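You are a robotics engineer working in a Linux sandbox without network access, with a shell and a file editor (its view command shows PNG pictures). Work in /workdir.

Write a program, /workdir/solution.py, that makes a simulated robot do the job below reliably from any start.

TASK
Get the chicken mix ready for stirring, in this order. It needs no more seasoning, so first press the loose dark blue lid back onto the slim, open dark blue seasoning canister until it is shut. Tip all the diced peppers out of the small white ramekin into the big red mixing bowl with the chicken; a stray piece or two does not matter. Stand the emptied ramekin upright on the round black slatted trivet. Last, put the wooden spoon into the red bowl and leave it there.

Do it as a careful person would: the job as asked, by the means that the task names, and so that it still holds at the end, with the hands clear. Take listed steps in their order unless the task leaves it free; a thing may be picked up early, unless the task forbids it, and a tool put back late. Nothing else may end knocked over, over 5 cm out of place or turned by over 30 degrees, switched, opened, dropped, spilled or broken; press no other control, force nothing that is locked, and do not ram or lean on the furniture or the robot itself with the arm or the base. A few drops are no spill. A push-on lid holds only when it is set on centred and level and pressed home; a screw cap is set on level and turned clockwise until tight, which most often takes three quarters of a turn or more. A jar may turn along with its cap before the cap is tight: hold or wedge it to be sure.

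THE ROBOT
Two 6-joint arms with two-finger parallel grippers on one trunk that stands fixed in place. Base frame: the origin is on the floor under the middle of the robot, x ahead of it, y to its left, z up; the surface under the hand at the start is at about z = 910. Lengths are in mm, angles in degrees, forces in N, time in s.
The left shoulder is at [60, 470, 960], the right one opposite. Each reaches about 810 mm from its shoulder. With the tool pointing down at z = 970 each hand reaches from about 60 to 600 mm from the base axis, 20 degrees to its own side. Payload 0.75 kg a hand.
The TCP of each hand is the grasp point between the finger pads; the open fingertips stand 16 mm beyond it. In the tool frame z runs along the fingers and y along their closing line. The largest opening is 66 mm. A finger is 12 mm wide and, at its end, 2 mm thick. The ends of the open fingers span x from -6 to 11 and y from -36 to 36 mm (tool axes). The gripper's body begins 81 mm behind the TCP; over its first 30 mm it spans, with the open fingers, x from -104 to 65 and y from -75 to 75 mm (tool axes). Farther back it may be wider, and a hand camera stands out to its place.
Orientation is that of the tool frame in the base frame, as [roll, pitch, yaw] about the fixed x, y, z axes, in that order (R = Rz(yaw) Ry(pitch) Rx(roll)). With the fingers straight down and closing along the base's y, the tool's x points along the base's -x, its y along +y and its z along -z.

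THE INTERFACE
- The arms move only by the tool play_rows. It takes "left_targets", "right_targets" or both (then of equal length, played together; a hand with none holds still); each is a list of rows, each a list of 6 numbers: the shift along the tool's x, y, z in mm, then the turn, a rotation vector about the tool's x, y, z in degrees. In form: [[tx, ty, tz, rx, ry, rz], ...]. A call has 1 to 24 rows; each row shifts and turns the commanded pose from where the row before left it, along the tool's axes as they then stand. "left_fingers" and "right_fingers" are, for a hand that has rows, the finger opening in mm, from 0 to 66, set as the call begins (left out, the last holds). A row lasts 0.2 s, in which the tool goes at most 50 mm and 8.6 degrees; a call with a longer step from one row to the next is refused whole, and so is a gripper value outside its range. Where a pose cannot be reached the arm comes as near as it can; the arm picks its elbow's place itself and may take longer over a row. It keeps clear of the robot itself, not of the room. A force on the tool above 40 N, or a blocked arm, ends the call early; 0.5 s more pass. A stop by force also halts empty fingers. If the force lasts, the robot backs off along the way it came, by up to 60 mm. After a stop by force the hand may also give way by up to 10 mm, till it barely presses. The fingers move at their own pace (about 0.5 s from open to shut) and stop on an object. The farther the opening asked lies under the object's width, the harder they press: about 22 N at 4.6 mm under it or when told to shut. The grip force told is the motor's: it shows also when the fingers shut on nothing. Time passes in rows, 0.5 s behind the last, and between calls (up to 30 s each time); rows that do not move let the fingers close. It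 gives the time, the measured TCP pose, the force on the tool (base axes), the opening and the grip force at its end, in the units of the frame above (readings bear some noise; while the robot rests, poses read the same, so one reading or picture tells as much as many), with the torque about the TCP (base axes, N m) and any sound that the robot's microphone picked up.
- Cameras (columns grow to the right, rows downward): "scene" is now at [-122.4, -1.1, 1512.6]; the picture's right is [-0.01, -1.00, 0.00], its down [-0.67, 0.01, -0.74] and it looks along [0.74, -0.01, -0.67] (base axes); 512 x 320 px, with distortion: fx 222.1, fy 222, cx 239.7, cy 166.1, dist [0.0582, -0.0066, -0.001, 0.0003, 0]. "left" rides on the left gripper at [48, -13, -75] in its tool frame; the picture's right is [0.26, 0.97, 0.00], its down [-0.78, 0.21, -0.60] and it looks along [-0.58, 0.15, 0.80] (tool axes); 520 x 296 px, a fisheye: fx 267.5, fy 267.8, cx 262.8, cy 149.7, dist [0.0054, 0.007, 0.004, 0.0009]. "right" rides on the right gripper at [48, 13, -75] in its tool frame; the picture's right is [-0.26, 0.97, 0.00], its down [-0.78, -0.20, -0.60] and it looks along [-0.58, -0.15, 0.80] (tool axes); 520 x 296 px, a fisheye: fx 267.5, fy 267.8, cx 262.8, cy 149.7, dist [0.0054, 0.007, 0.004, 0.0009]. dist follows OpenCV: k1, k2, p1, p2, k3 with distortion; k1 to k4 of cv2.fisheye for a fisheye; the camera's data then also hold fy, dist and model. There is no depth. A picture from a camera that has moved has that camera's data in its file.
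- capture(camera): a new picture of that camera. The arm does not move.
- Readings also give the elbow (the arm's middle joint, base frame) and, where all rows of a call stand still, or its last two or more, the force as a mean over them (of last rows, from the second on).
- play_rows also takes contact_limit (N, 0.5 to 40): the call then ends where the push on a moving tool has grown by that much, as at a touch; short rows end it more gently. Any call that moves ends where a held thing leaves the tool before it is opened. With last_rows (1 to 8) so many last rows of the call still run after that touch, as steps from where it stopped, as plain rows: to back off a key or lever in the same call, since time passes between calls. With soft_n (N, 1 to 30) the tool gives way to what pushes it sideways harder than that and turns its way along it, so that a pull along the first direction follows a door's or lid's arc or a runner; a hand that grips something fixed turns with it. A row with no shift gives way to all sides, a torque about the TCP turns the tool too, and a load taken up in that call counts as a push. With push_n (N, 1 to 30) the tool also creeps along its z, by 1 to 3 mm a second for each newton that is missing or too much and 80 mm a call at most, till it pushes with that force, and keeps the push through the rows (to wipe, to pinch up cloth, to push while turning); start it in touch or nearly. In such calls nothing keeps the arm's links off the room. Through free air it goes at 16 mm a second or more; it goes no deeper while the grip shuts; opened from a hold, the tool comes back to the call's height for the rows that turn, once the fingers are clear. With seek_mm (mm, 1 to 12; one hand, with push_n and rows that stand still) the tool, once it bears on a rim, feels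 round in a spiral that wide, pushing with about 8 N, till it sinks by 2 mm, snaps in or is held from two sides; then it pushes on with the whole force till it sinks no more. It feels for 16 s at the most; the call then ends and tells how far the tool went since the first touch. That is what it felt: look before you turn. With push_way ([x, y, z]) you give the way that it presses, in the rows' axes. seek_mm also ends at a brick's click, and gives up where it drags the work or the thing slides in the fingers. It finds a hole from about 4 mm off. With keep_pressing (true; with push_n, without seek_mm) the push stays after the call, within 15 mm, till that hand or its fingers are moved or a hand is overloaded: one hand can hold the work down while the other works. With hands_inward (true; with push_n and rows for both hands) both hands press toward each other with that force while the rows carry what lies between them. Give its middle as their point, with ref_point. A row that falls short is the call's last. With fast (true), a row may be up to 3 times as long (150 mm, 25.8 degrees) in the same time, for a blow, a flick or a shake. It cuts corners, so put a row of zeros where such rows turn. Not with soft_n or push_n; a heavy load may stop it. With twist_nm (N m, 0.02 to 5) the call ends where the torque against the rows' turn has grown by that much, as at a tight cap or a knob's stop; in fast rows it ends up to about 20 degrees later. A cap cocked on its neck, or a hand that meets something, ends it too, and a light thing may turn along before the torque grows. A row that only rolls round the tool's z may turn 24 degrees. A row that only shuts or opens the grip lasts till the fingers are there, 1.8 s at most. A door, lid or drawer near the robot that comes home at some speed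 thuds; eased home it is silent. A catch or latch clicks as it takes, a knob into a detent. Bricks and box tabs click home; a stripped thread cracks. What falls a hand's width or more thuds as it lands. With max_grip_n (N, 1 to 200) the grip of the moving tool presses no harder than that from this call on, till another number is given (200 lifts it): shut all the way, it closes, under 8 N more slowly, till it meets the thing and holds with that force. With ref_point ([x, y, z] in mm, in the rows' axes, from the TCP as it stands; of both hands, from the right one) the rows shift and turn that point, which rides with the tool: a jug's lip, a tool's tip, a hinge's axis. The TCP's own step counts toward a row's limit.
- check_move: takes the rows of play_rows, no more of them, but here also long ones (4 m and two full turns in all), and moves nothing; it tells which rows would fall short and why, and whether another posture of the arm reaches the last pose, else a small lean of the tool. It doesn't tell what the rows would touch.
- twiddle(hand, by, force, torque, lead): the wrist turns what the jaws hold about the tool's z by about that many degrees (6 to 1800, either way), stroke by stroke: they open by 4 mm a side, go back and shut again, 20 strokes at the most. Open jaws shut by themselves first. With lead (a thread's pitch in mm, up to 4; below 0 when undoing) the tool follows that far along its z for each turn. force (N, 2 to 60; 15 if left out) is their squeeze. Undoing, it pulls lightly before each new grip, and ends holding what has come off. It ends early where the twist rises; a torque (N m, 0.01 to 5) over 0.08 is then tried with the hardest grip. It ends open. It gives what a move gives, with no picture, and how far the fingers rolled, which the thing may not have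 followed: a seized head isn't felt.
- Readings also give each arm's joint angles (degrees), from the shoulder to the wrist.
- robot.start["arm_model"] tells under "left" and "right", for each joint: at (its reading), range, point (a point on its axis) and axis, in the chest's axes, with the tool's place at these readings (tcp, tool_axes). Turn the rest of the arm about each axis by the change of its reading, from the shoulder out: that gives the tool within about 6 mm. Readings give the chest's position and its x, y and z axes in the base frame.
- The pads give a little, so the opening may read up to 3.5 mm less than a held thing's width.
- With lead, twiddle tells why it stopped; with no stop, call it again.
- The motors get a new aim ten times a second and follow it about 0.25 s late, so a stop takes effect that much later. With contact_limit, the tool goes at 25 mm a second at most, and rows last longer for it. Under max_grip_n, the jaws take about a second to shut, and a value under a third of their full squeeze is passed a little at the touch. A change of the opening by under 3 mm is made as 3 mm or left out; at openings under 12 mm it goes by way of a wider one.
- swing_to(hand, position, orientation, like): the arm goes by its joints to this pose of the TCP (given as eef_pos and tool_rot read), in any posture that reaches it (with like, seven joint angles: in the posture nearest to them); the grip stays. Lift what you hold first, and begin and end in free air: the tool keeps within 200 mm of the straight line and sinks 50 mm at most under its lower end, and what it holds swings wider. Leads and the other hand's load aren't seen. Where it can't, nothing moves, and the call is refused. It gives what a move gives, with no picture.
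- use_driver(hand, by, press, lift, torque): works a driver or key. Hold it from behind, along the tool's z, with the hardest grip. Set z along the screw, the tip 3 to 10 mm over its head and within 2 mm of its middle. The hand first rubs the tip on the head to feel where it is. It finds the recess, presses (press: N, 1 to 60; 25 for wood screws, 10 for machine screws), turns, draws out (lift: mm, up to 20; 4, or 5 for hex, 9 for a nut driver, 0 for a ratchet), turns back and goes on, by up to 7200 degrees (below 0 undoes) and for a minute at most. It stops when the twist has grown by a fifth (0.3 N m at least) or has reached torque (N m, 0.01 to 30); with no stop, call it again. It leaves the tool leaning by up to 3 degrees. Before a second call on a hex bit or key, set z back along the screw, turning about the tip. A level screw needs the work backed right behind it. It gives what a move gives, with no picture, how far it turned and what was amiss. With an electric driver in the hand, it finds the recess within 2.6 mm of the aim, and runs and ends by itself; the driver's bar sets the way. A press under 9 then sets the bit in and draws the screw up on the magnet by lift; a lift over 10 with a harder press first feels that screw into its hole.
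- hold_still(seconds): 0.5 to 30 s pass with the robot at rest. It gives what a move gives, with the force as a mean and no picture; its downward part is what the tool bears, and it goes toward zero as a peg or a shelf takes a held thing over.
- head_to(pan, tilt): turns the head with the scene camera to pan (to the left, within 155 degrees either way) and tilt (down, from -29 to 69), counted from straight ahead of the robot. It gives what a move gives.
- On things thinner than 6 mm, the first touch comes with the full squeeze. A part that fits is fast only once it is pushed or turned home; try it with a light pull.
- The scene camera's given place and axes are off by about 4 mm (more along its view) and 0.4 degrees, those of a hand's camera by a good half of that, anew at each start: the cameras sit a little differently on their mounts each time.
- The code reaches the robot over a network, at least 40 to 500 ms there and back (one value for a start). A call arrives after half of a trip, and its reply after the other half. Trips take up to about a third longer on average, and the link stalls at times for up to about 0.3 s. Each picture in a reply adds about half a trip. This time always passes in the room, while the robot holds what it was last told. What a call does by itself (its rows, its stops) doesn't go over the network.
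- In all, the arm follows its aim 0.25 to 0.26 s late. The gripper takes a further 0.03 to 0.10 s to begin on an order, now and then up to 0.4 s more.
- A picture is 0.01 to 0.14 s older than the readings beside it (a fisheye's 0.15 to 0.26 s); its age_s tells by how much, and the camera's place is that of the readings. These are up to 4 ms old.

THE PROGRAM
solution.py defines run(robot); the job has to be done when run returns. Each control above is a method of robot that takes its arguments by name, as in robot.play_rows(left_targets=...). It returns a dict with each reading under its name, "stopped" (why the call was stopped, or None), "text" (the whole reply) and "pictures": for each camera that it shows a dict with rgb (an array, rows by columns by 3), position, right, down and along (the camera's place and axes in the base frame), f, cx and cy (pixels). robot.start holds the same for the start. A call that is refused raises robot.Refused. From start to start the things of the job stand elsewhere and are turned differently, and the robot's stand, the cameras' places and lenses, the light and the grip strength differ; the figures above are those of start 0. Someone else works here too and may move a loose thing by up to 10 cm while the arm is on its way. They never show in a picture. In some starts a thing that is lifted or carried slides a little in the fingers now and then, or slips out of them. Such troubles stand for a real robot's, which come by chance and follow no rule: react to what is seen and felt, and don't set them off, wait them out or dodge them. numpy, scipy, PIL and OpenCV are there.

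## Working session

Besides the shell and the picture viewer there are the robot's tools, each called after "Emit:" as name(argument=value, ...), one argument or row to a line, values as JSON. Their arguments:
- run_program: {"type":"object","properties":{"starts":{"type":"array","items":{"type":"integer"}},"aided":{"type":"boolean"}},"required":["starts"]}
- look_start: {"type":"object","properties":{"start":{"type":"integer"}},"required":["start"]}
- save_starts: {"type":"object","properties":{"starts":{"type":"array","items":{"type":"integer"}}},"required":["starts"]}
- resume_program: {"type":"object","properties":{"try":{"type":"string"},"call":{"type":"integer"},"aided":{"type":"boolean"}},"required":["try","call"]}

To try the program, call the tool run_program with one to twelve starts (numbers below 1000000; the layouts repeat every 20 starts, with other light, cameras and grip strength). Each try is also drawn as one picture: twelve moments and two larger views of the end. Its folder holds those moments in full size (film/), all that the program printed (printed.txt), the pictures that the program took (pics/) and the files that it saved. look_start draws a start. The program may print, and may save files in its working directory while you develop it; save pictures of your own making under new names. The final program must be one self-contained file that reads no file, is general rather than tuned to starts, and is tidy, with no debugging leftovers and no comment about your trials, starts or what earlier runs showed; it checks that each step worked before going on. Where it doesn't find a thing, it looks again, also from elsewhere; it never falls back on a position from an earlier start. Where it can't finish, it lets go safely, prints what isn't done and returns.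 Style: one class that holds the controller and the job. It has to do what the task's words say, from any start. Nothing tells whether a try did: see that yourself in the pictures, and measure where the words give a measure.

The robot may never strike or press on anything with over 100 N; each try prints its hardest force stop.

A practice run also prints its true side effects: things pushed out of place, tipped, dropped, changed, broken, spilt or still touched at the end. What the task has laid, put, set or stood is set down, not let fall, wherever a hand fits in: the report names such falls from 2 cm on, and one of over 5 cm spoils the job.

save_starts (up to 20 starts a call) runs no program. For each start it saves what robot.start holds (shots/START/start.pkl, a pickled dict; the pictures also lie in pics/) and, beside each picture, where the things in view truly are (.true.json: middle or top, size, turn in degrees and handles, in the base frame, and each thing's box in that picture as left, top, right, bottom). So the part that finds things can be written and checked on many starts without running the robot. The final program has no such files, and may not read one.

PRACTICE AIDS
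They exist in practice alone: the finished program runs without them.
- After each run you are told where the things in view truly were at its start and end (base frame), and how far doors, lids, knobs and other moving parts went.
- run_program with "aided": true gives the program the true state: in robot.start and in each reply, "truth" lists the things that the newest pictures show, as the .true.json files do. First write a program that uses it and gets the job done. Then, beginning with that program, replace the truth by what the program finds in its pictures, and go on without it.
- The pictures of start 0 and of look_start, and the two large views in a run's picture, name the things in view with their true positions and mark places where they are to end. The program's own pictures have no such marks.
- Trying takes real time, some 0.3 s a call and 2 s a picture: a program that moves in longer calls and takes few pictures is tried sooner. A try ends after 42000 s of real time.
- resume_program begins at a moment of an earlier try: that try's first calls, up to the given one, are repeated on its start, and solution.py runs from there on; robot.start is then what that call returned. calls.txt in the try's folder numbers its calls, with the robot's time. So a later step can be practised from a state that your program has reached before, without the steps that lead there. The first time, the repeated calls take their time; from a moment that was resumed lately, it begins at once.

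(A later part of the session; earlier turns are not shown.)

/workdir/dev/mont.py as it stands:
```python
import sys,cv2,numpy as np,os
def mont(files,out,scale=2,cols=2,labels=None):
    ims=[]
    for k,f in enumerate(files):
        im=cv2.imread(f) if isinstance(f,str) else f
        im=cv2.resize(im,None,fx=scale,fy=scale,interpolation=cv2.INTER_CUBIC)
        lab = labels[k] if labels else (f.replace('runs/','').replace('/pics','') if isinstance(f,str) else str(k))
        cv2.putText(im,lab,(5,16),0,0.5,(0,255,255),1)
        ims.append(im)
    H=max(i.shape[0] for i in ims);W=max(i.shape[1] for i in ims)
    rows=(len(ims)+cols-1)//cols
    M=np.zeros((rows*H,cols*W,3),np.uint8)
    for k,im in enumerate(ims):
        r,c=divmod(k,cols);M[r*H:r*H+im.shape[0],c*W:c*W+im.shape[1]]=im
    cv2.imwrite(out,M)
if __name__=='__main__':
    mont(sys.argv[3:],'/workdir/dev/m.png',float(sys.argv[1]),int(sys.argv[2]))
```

```bash
cd /workdir; for s in 15 16 8; do echo "== $s"; cut -c1-220 runs/052_start$s/printed.txt; done; cut -c1-200 runs/052_start15/log.txt | tail -40
```

```text
== 15
could not tip the peppers into the bowl: the ramekin can't be made out
could not tip the peppers into the bowl: the ramekin can't be made out
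could not tip the peppers into the bowl: the ramekin can't be made out
could not tip the peppers into the bowl: the ramekin can't be made out
not done: tip the peppers into the bowl; stand the ramekin on the trivet; put the spoon into the bowl
== 16
could not shut the canister: the right hand has no way to get there
could not shut the canister: the right hand has no way to get there
could not shut the canister: the right hand has no way to get there
could not shut the canister: the right hand has no way to get there
not done: shut the canister; tip the peppers into the bowl; stand the ramekin on the trivet; put the spoon into the bowl
== 8
could not shut the canister: the lid has slipped out
could not shut the canister: the right hand has no way to get there
could not shut the canister: the right hand has no way to get there
could not shut the canister: the right hand has no way to get there
not done: shut the canister; tip the peppers into the bowl; stand the ramekin on the trivet; put the spoon into the bowl
 travel      c56 t=78 pos [ 436.7 -190.6 1067.9] lead [-13.8   8.3  16.5] F [15.8 13.4  6.5] w 0.0 g 23.5 q [  41   14   71  -10   83 -139]
 choose 256.61011727948875 [ 24.  22.  57.  17.  87. 129.]
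 travel      c67 t=100 pos [ 496.9 -206.8 1087.7] lead [-11.8   9.5  30.3] F [22.2  9.9 10.7] w 66.0 g 0.0 q [ 24  22  58  17  87 129]
LID down v17 c68 err [  8.1 -12.7] match 0.85 score 1.00 lid-can 0,0,55 t0 high 180 can 503,-180
 choose 40 [ 27.   0.  98.  10.  48. -17.]
 travel      c71 t=106 pos [ 464.4 -230.6 1055. ] lead [-8.2  7.6 21.6] F [14.8  7.3  4.8] w 66.0 g 0.0 q [ 28   0  98  10  48 -17]
  bared -195 000000000000000000000
 choose -40 [ 51.  31.  53. -35.  95.  87.]
 travel      c75 t=111 pos [ 464.7 -153.9 1053.4] lead [-12.2   5.8  14.7] F [17.6 22.1  7. ] w 66.0 g 0.0 q [ 51  31  54 -35  95  87]
  bared 84 000000000000000000000
LID high None
 choose  [32. 25. 54.  0. 86. -0.]
 travel      c79 t=115 pos [ 510.3 -193.3 1071.5] lead [-12.6   8.4  25.5] F [22.7 14.1  9.7] w 0.0 g 22.4 q [32 26 52  0 87  0]
 press 9     c82 t=119 pos [ 509.2 -194.5 1040.6] lead [-11.7  10.5  -9.3] F [ 8.9  5.2 19. ] w 0.0 g 22.6 q [32 24 61  0 80  0]
   TEXT 83 ['heard: snap']
 press 15    c83 t=121 pos [ 507.8 -195.2 1039.9] lead [-12.4   9.9 -18.4] F [ 1.6  1.6 19. ] w 0.0 g 22.3 q [32 24 61  0 80  0]
STEP tip the peppers into the bowl c84
 travel      c87 t=127 pos [ 300.3 -470.2 1158. ] lead [-6.4 15.6  5.8] F [9.  1.8 7.3] w 66.0 g 0.0 q [  0 -19  91   0 109   0]
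survey c88 ramekin [484.2 299.7] [24.2  9.7] bowl [513.7  52.7] [13.7  2.7] trivet [458.5 472. ] [18.5 12. ]
 travel      c90 t=132 pos [ 503.5  341.7 1030.6] lead [ 0.9 -1.   0.7] F [1.9 1.  7.2] w 18.2 g 0.1 q [  9  -3 111  30  33 138]
 sight v21 ramekin [484.2 299.7 910. ] err [24.2  9.7  0. ] off [0. 0. 0. 0. 0. 0.] score 0.31 match 0.40/8
PRINT could not tip the peppers into the bowl: the ramekin can't be made out
 travel      c94 t=139 pos [ 299.5  470.7 1158. ] lead [-3.   0.4  9.2] F [ 2.1 -1.7 -9.2] w 66.0 g 0.1 q [  0 -19  91   0 109   0]
survey c95 ramekin [483.9 299.6] [23.9  9.6] bowl [513.5  52.8] [13.5  2.8] trivet [458.5 472. ] [18.5 12. ]
 travel      c97 t=143 pos [ 503.6  341.5 1030.2] lead [ 0.5 -0.8  1.1] F [ 1.9 -0.1  7. ] w 18.3 g 0.1 q [  9  -3 111  29  33 138]
 sight v23 ramekin [483.9 299.6 910. ] err [23.9  9.6  0. ] off [0. 0. 0. 0. 0. 0.] score 0.31 match 0.45/8
PRINT could not tip the peppers into the bowl: the ramekin can't be made out
 travel      c101 t=149 pos [ 300.4  470.1 1158.2] lead [-3.9 -0.2  9. ] F [ 1.4  1.  -8.9] w 66.0 g 0.0 q [  0 -19  91   0 109   0]
survey c102 ramekin [483.7 299.3] [23.7  9.3] bowl [513.5  52.8] [13.5  2.8] trivet [459.6 473.1] [19.6 13.1]
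 travel      c104 t=154 pos [ 502.8  341.6 1031. ] lead [ 1.5 -0.2  0.3] F [0.9 0.3 7.9] w 18.2 g 0.0 q [  9  -3 111  29  33 138]
 sight v25 ramekin [483.7 299.3 910. ] err [23.7  9.3  0. ] off [0. 0. 0. 0. 0. 0.] score 0.31 match 0.37/8
PRINT could not tip the peppers into the bowl: the ramekin can't be made out
 travel      c108 t=160 pos [ 299.8  471.4 1158.6] lead [-3.3 -0.3  8.6] F [ 4.4 -0.8 -2.7] w 66.0 g 0.1 q [  0 -19  91   0 109   0]
survey c109 ramekin [481.  297.8] [21.   7.8] bowl [513.5  52.7] [13.5  2.7] trivet [459.6 472.9] [19.6 12.9]
 travel      c111 t=164 pos [ 500.7  338.9 1031.5] lead [ 0.7 -0.6 -0.2] F [1.7 0.5 7. ] w 18.2 g 0.0 q [ 10  -4 111  30  34 138]
 sight v27 ramekin [481.  297.8 910. ] err [21.   7.8  0. ] off [0. 0. 0. 0. 0. 0.] score 0.46 match 0.33/8
PRINT could not tip the peppers into the bowl: the ramekin can't be made out
 travel      c115 t=170 pos [ 300.4  470.7 1158. ] lead [-3.9  0.2  9.2] F [ 2.1 -0.2 -8.2] w 66.0 g 0.0 q [  0 -19  91   0 109   0]
PRINT not done: tip the peppers into the bowl; stand the ramekin on the trivet; put the spoon into the bowl
END t=170 calls 115 lid [503.0, -180.0, 1018.0] tilt 0 yaw -79.0 canister [503.0, -180.0, 965.0] tilt 0 yaw -91.0 ramekin [460.0, 290.0, 939.0] tilt 0 yaw -90.0 bowl [500.0, 50.0, 966.0] tilt 0 yaw -9
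```

View /workdir/runs/052_start15/d21_ramekin.jpg

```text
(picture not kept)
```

View /workdir/runs/052_start0/film.png

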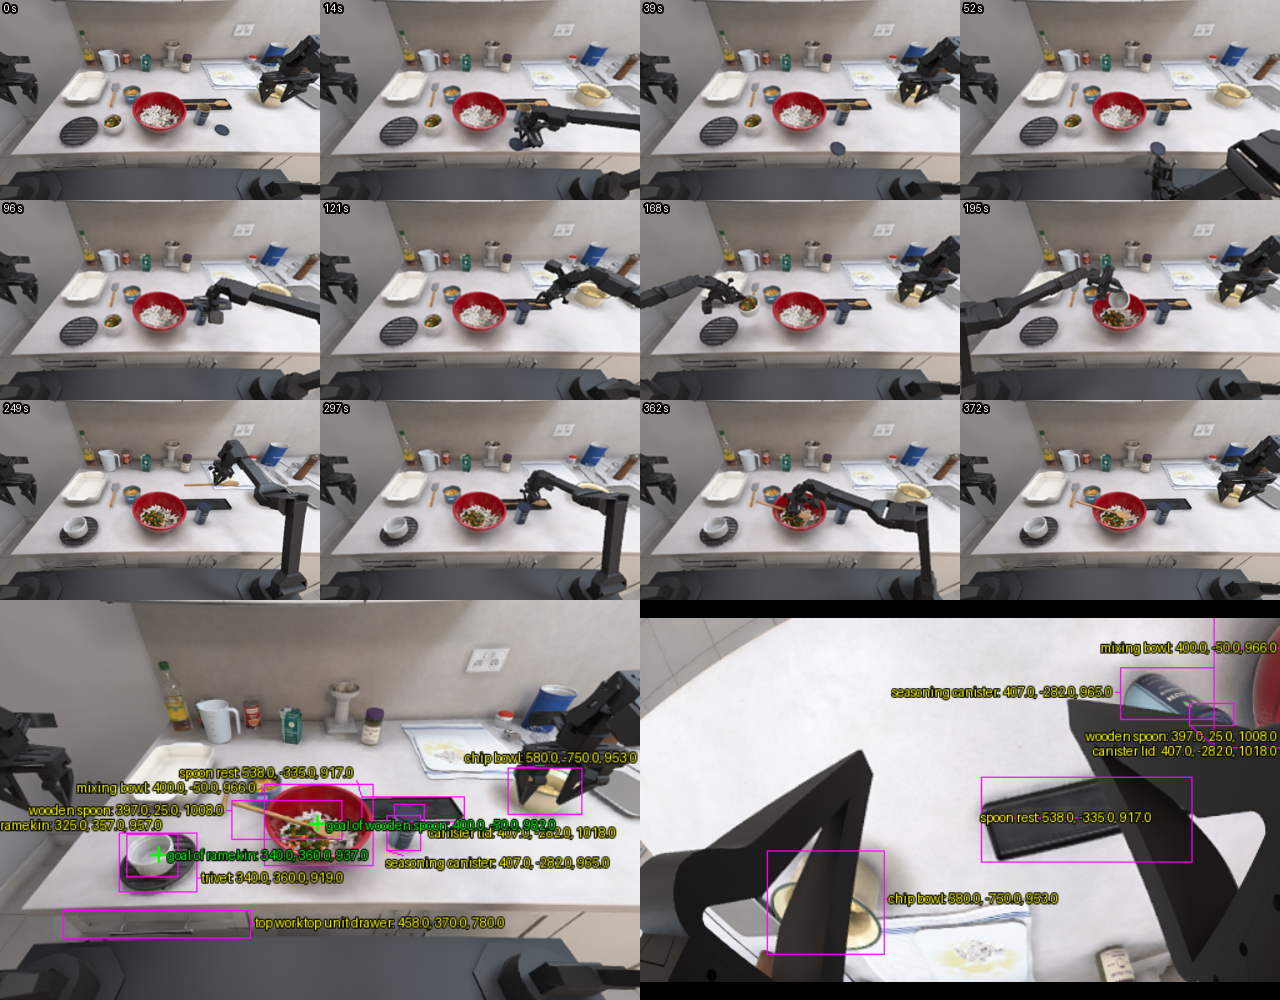

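```bash
cd /workdir; grep -lE "left the tool|slipped" runs/*/log.txt | while read f; do echo "$f: $(grep -hE -m2 'left the tool|slipped' $f | cut -c1-130 | tr '\n' '|')"; done | tail -40
```

```text
runs/007_start0/log.txt:    STOP play_rows stopped in row 16 (right hand): the held thing left the tool; the commanded pose is now the measured one|
runs/007_start3/log.txt:    STOP play_rows stopped in row 4 (right hand): the held thing left the tool; the commanded pose is now the measured one|
runs/007_start6/log.txt:    STOP play_rows stopped in row 4 (right hand): the held thing left the tool; the commanded pose is now the measured one|   STOP play_rows stopped in row 12 (right hand): the held thing left the tool; the commanded pose is now the measured one|
runs/008_start0/log.txt:    STOP play_rows stopped in row 12 (right hand): the held thing left the tool; the commanded pose is now the measured one|
runs/009_start0/log.txt:    STOP play_rows stopped in row 10 (right hand): the held thing left the tool; the commanded pose is now the measured one|   STOP play_rows stopped in row 17 (right hand): the held thing left the tool; the commanded pose is now the measured one|
runs/010_start0/log.txt:    STOP play_rows stopped in row 4 (right hand): the held thing left the tool; the commanded pose is now the measured one|
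runs/010_start6/log.txt:    STOP play_rows stopped in row 8 (right hand): the held thing left the tool; the commanded pose is now the measured one|   STOP play_rows stopped in row 11 (right hand): the held thing left the tool; the commanded pose is now the measured one|
runs/018_start3/log.txt:    STOP 78 play_rows stopped in row 3 (right hand): the held thing left the tool; the commanded pose is now the measured one|RES down12 [-3.1, -1.2, 7.7] (66.0, 0.0) (65.1, 13.2) stopped in row 3 (right hand): the held thing left the tool; the commanded p|
runs/019_start12/log.txt:    STOP 77 play_rows stopped in row 2 (right hand): the held thing left the tool; the comma|   STOP 134 play_rows stopped in row 9 (right hand): the held thing left the tool; the comma|
runs/019_start9/log.txt:    STOP 69 play_rows stopped in row 2 (right hand): the held thing left the tool; the comma|
runs/021_start16/log.txt:    STOP 26 play_rows stopped in row 4 (right hand): the held thing left the tool; the commanded pose is now the|RuntimeError: stopped in row 4 (right hand): the held thing left the tool; the commanded pose is now the measured one|
runs/023_start0/log.txt:    STOP 24 play_rows stopped in row 5 (right hand): the held thing left the tool; the commanded pose is now the|RuntimeError: stopped in row 5 (right hand): the held thing left the tool; the commanded pose is now the measured one|
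runs/024_start0/log.txt:    STOP 7 play_rows stopped in row 1 (right hand): the held thing left the tool; the commanded pose is now the|
runs/025_start0/log.txt:    STOP 23 play_rows stopped in row 5 (right hand): the held thing left the tool; the commanded pose is now the|PRINT could not set the lid on the canister: stopped in row 5 (right hand): the held thing left the tool; the commanded pose is no|
runs/027_start0/log.txt:    STOP 41 play_rows stopped in row 4 (right hand): the held thing left the tool; the commanded pose is now the|   STOP 81 play_rows stopped in row 3 (right hand): the held thing left the tool; the commanded pose is now the|
runs/027_start1/log.txt:    STOP 38 play_rows stopped in row 2 (right hand): the held thing left the tool; the commanded pose is now the|
runs/028_start0/log.txt:    STOP 23 play_rows stopped in row 24 (right hand): the held thing left the tool; the commanded pose is now th|   STOP 47 play_rows stopped in row 23 (right hand): the held thing left the tool; the commanded pose is now th|
runs/029_start0/log.txt:    STOP 36 play_rows stopped in row 15 (right hand): the held thing left the tool; the commanded pose is now th|   STOP 53 play_rows stopped in row 9 (right hand): the held thing left the tool; the commanded pose is now the|
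runs/030_start16/log.txt:    STOP 16 play_rows stopped in row 24 (right hand): the held thing left the tool; the commanded pose is now th|   STOP 33 play_rows stopped in row 9 (right hand): the held thing left the tool; the commanded pose is now the|
runs/030_start2/log.txt:    STOP 17 play_rows stopped in row 19 (right hand): the held thing left the tool; the commanded pose is now th|
runs/030_start6/log.txt:    STOP 75 play_rows stopped in row 11 (right hand): the held thing left the tool; the commanded pose is now th|   STOP 98 play_rows stopped in row 1 (right hand): the held thing left the tool; the commanded pose is now the|
runs/030_start7/log.txt:    STOP 54 play_rows stopped in row 4 (right hand): the held thing left the tool; the commanded pose is now the|
runs/031_start0/log.txt:    STOP 25 play_rows stopped in row 8 (right hand): the held thing left the tool; the commanded pose is now the|RuntimeError: stopped in row 8 (right hand): the held thing left the tool; the commanded pose is now the measured one|
runs/043_start2/log.txt:    STOP 38 play_rows stopped in row 9 (right hand): the held thing left the tool; the commanded pose is now the|RuntimeError: stopped in row 9 (right hand): the held thing left the tool; the commanded pose is now the measured one|
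runs/047_start0/log.txt:     raise RuntimeError("the %s has slipped" % load.name)|RuntimeError: the lid has slipped|
runs/052_start0/log.txt:    STOP 183 play_rows stopped in row 5 (right hand): the held thing left the tool; the commanded pose is now the|PRINT could not put the spoon into the bowl: stopped in row 5 (right hand): the held thing left the tool; the commanded pose is no|
runs/052_start8/log.txt: PRINT could not shut the canister: the lid has slipped out|
```

```bash
cd /workdir; sed -n '/STEP put the spoon/,$p' runs/052_start0/log.txt | cut -c1-230; echo; sed -n '1,40p' runs/052_start8/log.txt | cut -c1-230
```

```text
STEP put the spoon into the bowl c131
 travel      c134 t=223 pos [ 298.5  469.7 1158.8] lead [-4.9  1.4  3.3] F [6.4 0.4 2.7] w 65.9 g 0.1 q [  0 -19  91   0 109   0]
survey c135 spoon [ 534.  -457.5] [-4.8 -4. ] bowl [390.5 -54.5] [-9.5 -4.5]
 travel      c137 t=228 pos [ 539.2 -371.4 1029.9] lead [0.5 4.6 0.5] F [5.4 1.3 7.7] w 27.8 g 0.1 q [ 12  27  57   0  96 103]
 sight v34 spoon [ 535.2 -453.9  909.6] err [-3.7 -0.5 -0.4] off [ 0.3 -0.1  0.1 -1.4  1.1 -0.6] score 0.95 match 0.92/1
   move miss [ 2.8 -0.7 -3.4]
 sight v35 spoon [ 536.  -459.   908.4] err [-2.9 -5.5 -1.6] off [ 0.3 -0.1  0.1 -1.4  1.1 -0.6] score 0.94 match 0.73/8
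   move miss [2.4 0.1 5. ]
 lower 6 calls, end [ 2.6 -0.   0.5]
 grip 0      c148 t=242 pos [ 536.7 -373.6  931.4] lead [ 5.8  3.3 11.2] F [-5.4 -0.3 -1.3] w 9.9 g 21.6 q [ 11  28  75   0  77 100]
   move miss [-0.8 -0.5 -4.3]
 load v36 spoon [-89.5  -1.3  15.1] tilt [-5.8 -1.9] at [ 533.7 -463.7  938.4] w 9.9 g 22.5 match 0.88/10 | true spoon [536.0, -345.0, 944.0] tilt 2 yaw -89.0 
 load v37 spoon [-87.3  -0.4  13.6] tilt [-6.3 -1.4] at [ 532.8 -462.  1065.2] w 9.9 g 21.9 match 0.84/10 | true spoon [535.0, -346.0, 1069.0] tilt 3 yaw -89.0 
 moved bowl False [ 0.1 -0.   0. ] score 0.85
 choose  [ 11.  28.  46.  -0. 107. 100.]
 moved bowl False [ 0.3 -0.5  0. ] score 0.75
 load v40 spoon [-89.5  -1.2  15.1] tilt [ -3.9 -18.4] at [ 357.8 -104.8 1044.6] w 9.9 g 22.3 match 0.83/10 | true spoon [389.0, 3.0, 1086.0] tilt 20 yaw -105.0 
   STOP 159 play_rows stopped in row 2 (right hand): the force on the tool passed its limit at 40 N (the reading
PRINT could not put the spoon into the bowl: stopped in row 2 (right hand): the force on the tool passed its limit at 40 N (the readings are from after the stop); the commanded pose is now the measured one
   move miss [-2.5 -2.2 14.8]
   move miss [-0.5 -1.5  6.5]
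   move miss [0.9 2.  8.2]
   move miss [1.4 1.7 8.6]
 grip 28     c164 t=274 pos [ 538.2 -372.2  940.7] lead [ 2.3  2.7 -7.9] F [3.1 0.3 1.1] w 28.0 g 0.1 q [ 11  27  75   1  77 100]
   move miss [1.1 1.6 9.4]
   move miss [-0.4 -1.4  7.2]
 travel      c168 t=281 pos [ 301.1 -469.  1158. ] lead [-0.6  2.6  5.5] F [13.3  1.8 12. ] w 65.9 g 0.2 q [  0 -19  91   0 109   0]
survey c169 spoon [ 541.1 -456.1] [-1.8 -5.7] bowl [390.5 -54.5] [-9.5 -4.5]
   move miss [ 1.1  1.8 -6. ]
 travel      c171 t=286 pos [ 543.5 -368.9 1024. ] lead [2.5 3.3 6.5] F [7.9 1.9 6.3] w 28.0 g 0.0 q [ 12  29  55   0  96 103]
 sight v42 spoon [ 540.8 -451.4  909.6] err [-2.1 -0.9 -0.4] off [ 0.3 -0.1  0.1 -1.4  1.1 -0.6] score 0.95 match 0.95/1
 sight v43 spoon [ 541.2 -451.   909.1] err [-1.7 -0.5 -0.9] off [ 0.3 -0.1  0.1 -1.4  1.1 -0.6] score 0.94 match 0.85/8
   move miss [ 1.3 -0.2  5.5]
 lower 6 calls, end [ 0.5  0.4 -0.3]
 grip 0      c182 t=300 pos [ 538.3 -365.8  931.2] lead [ 5.6  4.  11.6] F [-0.1  0.6  0.4] w 10.1 g 21.6 q [12 28 74  1 77 99]
   STOP 183 play_rows stopped in row 5 (right hand): the held thing left the tool; the commanded pose is now the
PRINT could not put the spoon into the bowl: stopped in row 5 (right hand): the held thing left the tool; the commanded pose is now the measured one
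 grip 28     c184 t=304 pos [ 537.9 -365.8  956.8] lead [ 3.1  3.  -0.3] F [8.4 1.8 2.9] w 28.0 g 0.1 q [ 12  28  70   0  83 100]
   move miss [-0.1 -0.1  7.4]
   move miss [-4.5 -1.2  7.2]
 travel      c188 t=312 pos [ 301.4 -468.9 1157.5] lead [-0.9  2.5  6. ] F [13.  -0.5 11.1] w 65.9 g 0.1 q [  0 -19  91   0 109   0]
survey c189 spoon [ 540.9 -455.6] [-3.9 -4.2] bowl [390.6 -54.4] [-9.4 -4.4]
   move miss [ 0.9  0.4 -4.4]
 travel      c191 t=317 pos [ 541.2 -369.8 1025.6] lead [2.6 5.  4.9] F [10.1  2.5  7.2] w 28.0 g 0.1 q [ 12  28  56   0  96 101]
 sight v45 spoon [ 540.8 -454.5  908.1] err [-4.  -3.1 -1.9] off [ 0.3 -0.1  0.1 -1.4  1.1 -0.6] score 0.94 match 0.85/8
 sight v46 spoon [ 542.  -449.5  910.5] err [-2.8  2.   0.5] off [ 0.3 -0.1  0.1 -1.4  1.1 -0.6] score 0.94 match 0.80/8
   move miss [1.5 0.2 5.2]
 lower 7 calls, end [ 1.3 -0.1 -2. ]
 grip 0      c203 t=332 pos [ 539.4 -364.   931.6] lead [ 5.9  3.4 11.1] F [-7.4 -0.5  0.2] w 10.1 g 21.4 q [ 12  29  73   0  78 100]
   move miss [-0.8 -0.5 -4.7]
 load v47 spoon [-86.7  -0.8  13.2] tilt [10.5  3.4] at [ 540.6 -451.3  941.9] w 10.1 g 21.2 match 0.84/10 | true spoon [540.0, -343.0, 946.0] tilt 14 yaw -88.0 
 load v48 spoon [-87.4  -0.4  13.2] tilt [10.   4.9] at [ 542.2 -450.7 1063.7] w 10.1 g 21.8 match 0.72/10 | true spoon [541.0, -341.0, 1068.0] tilt 14 yaw -88.0 
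 moved bowl False [0.1 0.  0. ] score 0.85
 choose  [ 13.  32.  40.   0. 109. 100.]
 moved bowl False [0.4 0.2 0. ] score 0.74
 load v51 spoon [-82.9   0.3  10.9] tilt [  2.4 -21. ] at [ 389.5  -68.9 1045. ] w 10.1 g 22.1 match 0.89/10 | true spoon [393.0, 27.0, 1087.0] tilt 24 yaw -91.0 
   move miss [1.9 1.  6. ]
 lower 13 calls, end [  3.8   2.2 -11.8]
 grip 28     c225 t=362 pos [ 393.2    4.9 1009.7] lead [ 0.7  3.8 17.3] F [-1.5 -0.8  1.2] w 28.5 g 0.0 q [ 53  28  64   7  62 144]
 travel      c230 t=371 pos [ 300.2 -469.8 1157. ] lead [-1.1  2.3  6.4] F [12.8  1.   9.3] w 65.9 g 0.0 q [  0 -19  91   0 109   0]
PRINT done
END t=371 calls 231 lid [407.0, -282.0, 1018.0] tilt 0 yaw -87.0 canister [407.0, -282.0, 965.0] tilt 0 yaw -90.0 ramekin [325.0, 357.0, 957.0] tilt 0 yaw -126.0 bowl [400.0, -50.0, 966.0] tilt 0 yaw -90.0 trivet [340.0, 360.0, 91

STEP shut the canister c0
survey c1 canister [ 413.5 -275.8] [13.5  4.2] bowl [401.4 -42.3] [1.4 7.7]
survey c2 lid [ 345.7 -374.8] [5.7 5.2]
 inside 122.5 true 120.0 [ 347.5 -375.6  910. ] score 0.90 match 1.00
 choose  [ 19.  -9. 114.   0.  75. 102.]
 travel      c4 t=6 pos [ 347.3 -372.5  987.6] lead [0.2 0.4 0.2] F [2.4 1.7 7.3] w 43.9 g 0.0 q [ 19  -9 114   0  75 103]
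 sight v2 lid [ 340.8 -383.6  909.9] err [ 0.8 -3.6 -0.6] off [ 0.9  0.4 -0.2 -1.4  0.4 -0. ] score 0.99 match 0.91/1
 travel      c12 t=23 pos [ 299.4 -470.8 1158.1] lead [-3.3  1.2  9.6] F [-0.3  1.  -9.5] w 66.0 g 0.0 q [  0 -19  91   0 109   0]
survey c13 canister [ 412.2 -275.6] [12.2  4.4] bowl [401.6 -42.6] [1.6 7.4]
survey c14 lid [ 262.  -233.8] [5.  5.2]
 inside 39.4 true 37.0 [ 263.4 -234.4  910. ] score 0.87 match 1.00
 choose  [ 70. -18. 125. -25.  66.  79.]
 travel      c16 t=29 pos [ 229.4 -233.6  991.9] lead [-0.9 -1.2 -3.3] F [1.5 1.9 6.8] w 43.9 g 0.0 q [ 69 -18 125 -24  66  78]
 sight v5 lid [ 259.8 -236.5  910.7] err [2.8 2.5 0.2] off [ 0.6  0.5 -0.2 -0.6  0.4 -0.1] score 0.99 match 1.00/1
 travel      c24 t=43 pos [ 299.2 -470.3 1157.6] lead [-3.4 -0.9 10.6] F [-0.1 -0.1 -9.7] w 66.0 g 0.1 q [  0 -19  91   0 109   0]
survey c25 canister [ 413.5 -272.7] [13.5  7.3] bowl [401.7 -42.5] [1.7 7.5]
survey c26 lid [ 240.3 -233.2] [4.3 6.8]
 inside 18.1 true 16.0 [ 242.1 -234.7  910. ] score 0.85 match 1.00
 choose  [ 109.   13.  129.  -57.   96. -122.]
 travel      c28 t=50 pos [ 149.6 -217.1  953.5] lead [ 3.1 -4.1 -1.9] F [-1.8  4.8  5.2] w 66.0 g 0.0 q [ 109   13  129  -57   97 -122]
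 sight v8 lid [ 236.2 -231.5  910.4] err [ 0.2  8.5 -0.1] off [ 0.2  0.5 -0.2 -0.3  0.1 -1.4] score 0.54 match 0.99/1
 band 0.72515947
 upside down False
 sight v9 lid [ 236.3 -232.5  909.8] err [ 0.3  7.5 -0.7] off [ 0.   0.4 -0.1 -0.3  0.1 -1.5] score 0.52 match 1.00/1
 sight v10 lid [ 235.6 -231.9  909.8] err [-0.4  8.1 -0.7] off [ 0.   0.4 -0.1 -0.3  0.1 -1.5] score 0.00 match 0.96/1
 grip 0      c36 t=59 pos [ 196.9 -217.7  918.9] lead [ 0.2 -2.1  6.6] F [-2.7 10.8 -0.1] w 7.5 g 29.1 q [ 100   18  133  -64   88 -117]
 load v11 lid [-4.1  1.6 41.7] tilt [ 1.2 -2.4] at [ 281.2 -230.   965.3] w 6.1 g 28.6 match 0.74/10 | true lid [282.0, -240.0, 964.0] tilt 2 yaw -82.0 canister [400.0, -280.0, 965.0] tilt 0 yaw -90.0
 choose  [  93.   20.  134.  -78.   98. -116.]
 load v11 lid [-4.1  1.6 41.7] tilt [ 0.  -0.3] at [ 381.6 -272.3 1083.9] w 0.1 g 29.1 match 0.74/10 | true lid [360.0, -275.0, 1046.0] tilt 86 yaw -106.0 canister [400.0, -280.0, 965.0] tilt 0 yaw -90.0
PRINT could not shut the canister: the lid has slipped out
 grip 46     c40 t=68 pos [ 340.9 -269.3 1078.9] lead [-1.5 -4.1  9.6] F [ 4.2  8.9 -4.2] w 45.9 g 0.0 q [  68  -12  144 -108   76 -137]
 travel      c44 t=76 pos [ 300.4 -470.9 1156.8] lead [-0.6  1.   5.6] F [ -9.4   0.6 -12.4] w 65.8 g 0.0 q [  0 -19  91   0 109   0]
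survey c46 canister [ 412.3 -275.9] [12.3  4.1] bowl [401.8 -42.5] [1.8 7.5]
survey c47 lid [ 347.1 -224.9] [5.1 6.1]
 inside 126.1 true 122.0 [ 350.1 -225.9  910. ] score 0.74 match 1.00
PRINT could not shut the canister: the right hand has no way to get there
survey c49 canister [ 412.1 -275.8] [12.1  4.2] bowl [401.8 -42.5] [1.8 7.5]
survey c50 lid [ 347.4 -225.5] [5.4 5.5]
 inside 126.1 true 122.0 [ 350.1 -225.9  910. ] score 0.75 match 1.00
PRINT could not shut the canister: the right hand has no way to get there
```

```bash
cd /workdir; sed -n '152,164p' runs/052_start0/calls.txt | cut -c1-260; ls runs/052_start0/film runs/052_start0/pics | head -30; sed -n '/STEP put the spoon/,$p' runs/052_start2/log.txt | cut -c1-200; sed -n '/STEP put the spoon/,$p' runs/052_start1/log.txt | cut -c1-200
```

```text
152 247.9 s capture
153 248.6 s capture
154 253.0 s play_rows
155 253.3 s capture
156 253.8 s capture
157 256.3 s play_rows
158 257.3 s play_rows
159 259.0 s play_rows
160 261.3 s play_rows
161 265.9 s play_rows
162 269.1 s play_rows
163 271.3 s play_rows
164 273.6 s play_rows
runs/052_start0/film:
00_0s.png
01_14s.png
02_39s.png
03_52s.png
04_96s.png
05_121s.png
06_168s.png
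07_195s.png
08_249s.png
09_297s.png
10_362s.png
11_372s.png

runs/052_start0/pics:
000_left.json
000_left.png
000_right.json
000_right.png
000_scene.json
000_scene.png
001_scene.json
001_scene.png
002_scene.json
002_scene.png
005_right.json
005_right.png
016_scene.json
016_scene.png
017_scene.json
STEP put the spoon into the bowl c129
 travel      c132 t=213 pos [ 299.3  469.6 1158.4] lead [ -3.  -10.1  12.3] F [ 2.5 -1.2 -6.4] w 66.0 g 0.1 q [  0 -19  91   0 109   0]
survey c133 spoon [ 559.5 -355.4] [20.6 -1.9] bowl [406.8  56.4] [6.8 6.4]
 travel      c135 t=218 pos [ 561.4 -271.4 1029.7] lead [-5.3  6.2  3.8] F [5.6 1.4 8.5] w 27.8 g 0.0 q [ 16  37  42  14  96 110]
 sight v34 spoon [ 543.  -359.4  906.9] err [ 4.1 -5.9 -3.1] off [-0.8  0.3 -0.2  0.2 -0.4  0.5] score 0.95 match 0.90/8
 sight v35 spoon [ 543.3 -356.9  906.3] err [ 4.4 -3.4 -3.7] off [-0.8  0.3 -0.2  0.2 -0.4  0.5] score 0.94 match 0.80/8
 lower 6 calls, end [ 0.7 -0.4 -0.4]
 grip 0      c146 t=232 pos [ 541.1 -274.3  927.4] lead [-2.2  6.6 15.1] F [ 1.  -0.1  0.1] w 9.9 g 32.3 q [ 17  32  70  15  74 101]
 load v36 spoon [-82.7  -0.5 -10.8] tilt [-2.9  5.4] at [ 542.8 -356.5  941. ] w 9.9 g 33.1 match 0.42/10 | true spoon [535.0, -244.0, 946.0] tilt 3 yaw -88.0 
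 load v37 spoon [-82.7  -0.5 -10.8] tilt [-2.7  5.3] at [ 538.7 -356.9 1066.6] w 9.9 g 32.7 match 0.45/10 | true spoon [531.0, -245.0, 1073.0] tilt 3 yaw -88.0 
 moved bowl False [0.4 0.3 0. ] score 0.72
 choose  [ 17.  33.  39.  15. 104. 109.]
 moved bowl False [-0.6  0.4  0. ] score 0.67
 load v40 spoon [-82.7  -0.5 -10.8] tilt [ -5.  -18.7] at [ 376.1    5.8 1043. ] w 9.9 g 33.0 match 0.50/10 | true spoon [395.0, 102.0, 1092.0] tilt 26 yaw -106.0 
   move miss [-0.   0.7 -4.4]
   move miss [0.7 0.7 4.3]
 lower 10 calls, end [ 0.9  1.9 -7. ]
 grip 28     c165 t=256 pos [ 422.8  108.8 1012.2] lead [-9.4  2.4 22.8] F [-5.2 -7.1 -2.6] w 28.1 g 0.2 q [ 53  50  30  19  64 156]
   move miss [-3.3 -7.7 -6.8]
 travel      c170 t=264 pos [ 300.8 -469.6 1157.5] lead [-8.7  2.2  6.7] F [10.7 -1.4  5.1] w 66.0 g 0.0 q [  0 -19  91   0 109   0]
PRINT done
END t=264 calls 171 lid [402.0, -179.0, 1018.0] tilt 0 yaw -146.0 canister [402.0, -179.0, 965.0] tilt 0 yaw -89.0 ramekin [356.0, 467.0, 957.0] tilt 0 yaw -57.0 bowl [400.0, 50.0, 966.0] tilt 0 yaw -
STEP put the spoon into the bowl c185
 travel      c188 t=326 pos [ 300.1  470.9 1158.5] lead [-4.9 -2.4  5.6] F [9.9 0.8 5.1] w 65.7 g 0.1 q [  0 -19  91   0 109   0]
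survey c189 spoon [ 553.5 -452. ] [14.6  1.5] bowl [396.8 -46.4] [-3.2  3.6]
 travel      c191 t=331 pos [ 552.7 -364.8 1030.5] lead [0.2 8.2 3.8] F [3.8 0.8 6.5] w 27.9 g 0.1 q [ 12  32  49   0  99 102]
 sight v42 spoon [ 538.8 -462.9  905.2] err [-0.1 -9.4 -4.8] off [ 0.9  0.5 -0.4 -4.9  0.6  1.1] score 0.94 match 0.88/8
 sight v43 spoon [ 539.7 -460.2  906.3] err [ 0.8 -6.7 -3.7] off [ 0.9  0.5 -0.4 -4.9  0.6  1.1] score 0.94 match 0.84/8
   move miss [ 1.  -0.3  4.1]
 lower 6 calls, end [ 0.5  0.4 -0.2]
 grip 0      c202 t=346 pos [ 537.6 -374.8  928.2] lead [ 1.4  9.9 15.4] F [6.8 1.2 2.1] w 9.9 g 28.7 q [11 28 75  0 77 99]
   move miss [-1.6 -0.2 -4.7]
 load v44 spoon [-89.7  -1.3  15.1] tilt [-2.6  3.5] at [ 536.5 -464.8  935.7] w 9.9 g 28.8 match 0.83/10 | true spoon [534.0, -346.0, 944.0] tilt 3 yaw -89.0 
 load v45 spoon [-90.5  -1.   15.7] tilt [-1.1  4.4] at [ 538.1 -464.3 1062.5] w 9.9 g 29.1 match 0.73/10 | true spoon [536.0, -344.0, 1072.0] tilt 3 yaw -89.0 
 moved bowl False [ 0.1 -0.1  0. ] score 0.83
 choose  [ 11.  30.  43.   0. 107. 100.]
 moved bowl False [ 0.3 -0.2  0. ] score 0.72
 load v48 spoon [-90.6  -1.2  16.1] tilt [  1.9 -19.1] at [ 378.5  -84.8 1035.5] w 9.9 g 29.1 match 0.77/10 | true spoon [379.0, 21.0, 1088.0] tilt 24 yaw -92.0 
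 lower 4 calls, end [ 0.7  0.7 16.3]
 grip 28     c215 t=366 pos [ 400.5   13.1 1041.1] lead [-6.5  3.8 26.2] F [4.4 4.6 2.5] w 27.9 g 0.1 q [ 49  40  37  17  86 141]
   move miss [ -1.5  -2.3 -13.2]
   move miss [-0.2  2.7  4.1]
 travel      c220 t=376 pos [ 300.8 -470.4 1158.2] lead [-5.7 11.7  6.7] F [9.3 1.1 4. ] w 65.9 g 0.0 q [  0 -19  91   0 109   0]
PRINT done
END t=376 calls 221 lid [397.0, -281.0, 1018.0] tilt 0 yaw -77.0 canister [397.0, -281.0, 965.0] tilt 0 yaw -86.0 ramekin [335.0, 360.0, 957.0] tilt 0 yaw -134.0 bowl [400.0, -50.0, 966.0] tilt 0 yaw 
```

```bash
cd /workdir; python3 dev/mont.py 0.6 2 runs/052_start0/d40_held.jpg runs/052_start0/d51_held.jpg runs/052_start0/d52_laid.jpg runs/052_start0/d53_end.jpg runs/052_start2/d*_end.jpg runs/052_start1/d*_end.jpg
```

```text
(no output)
```

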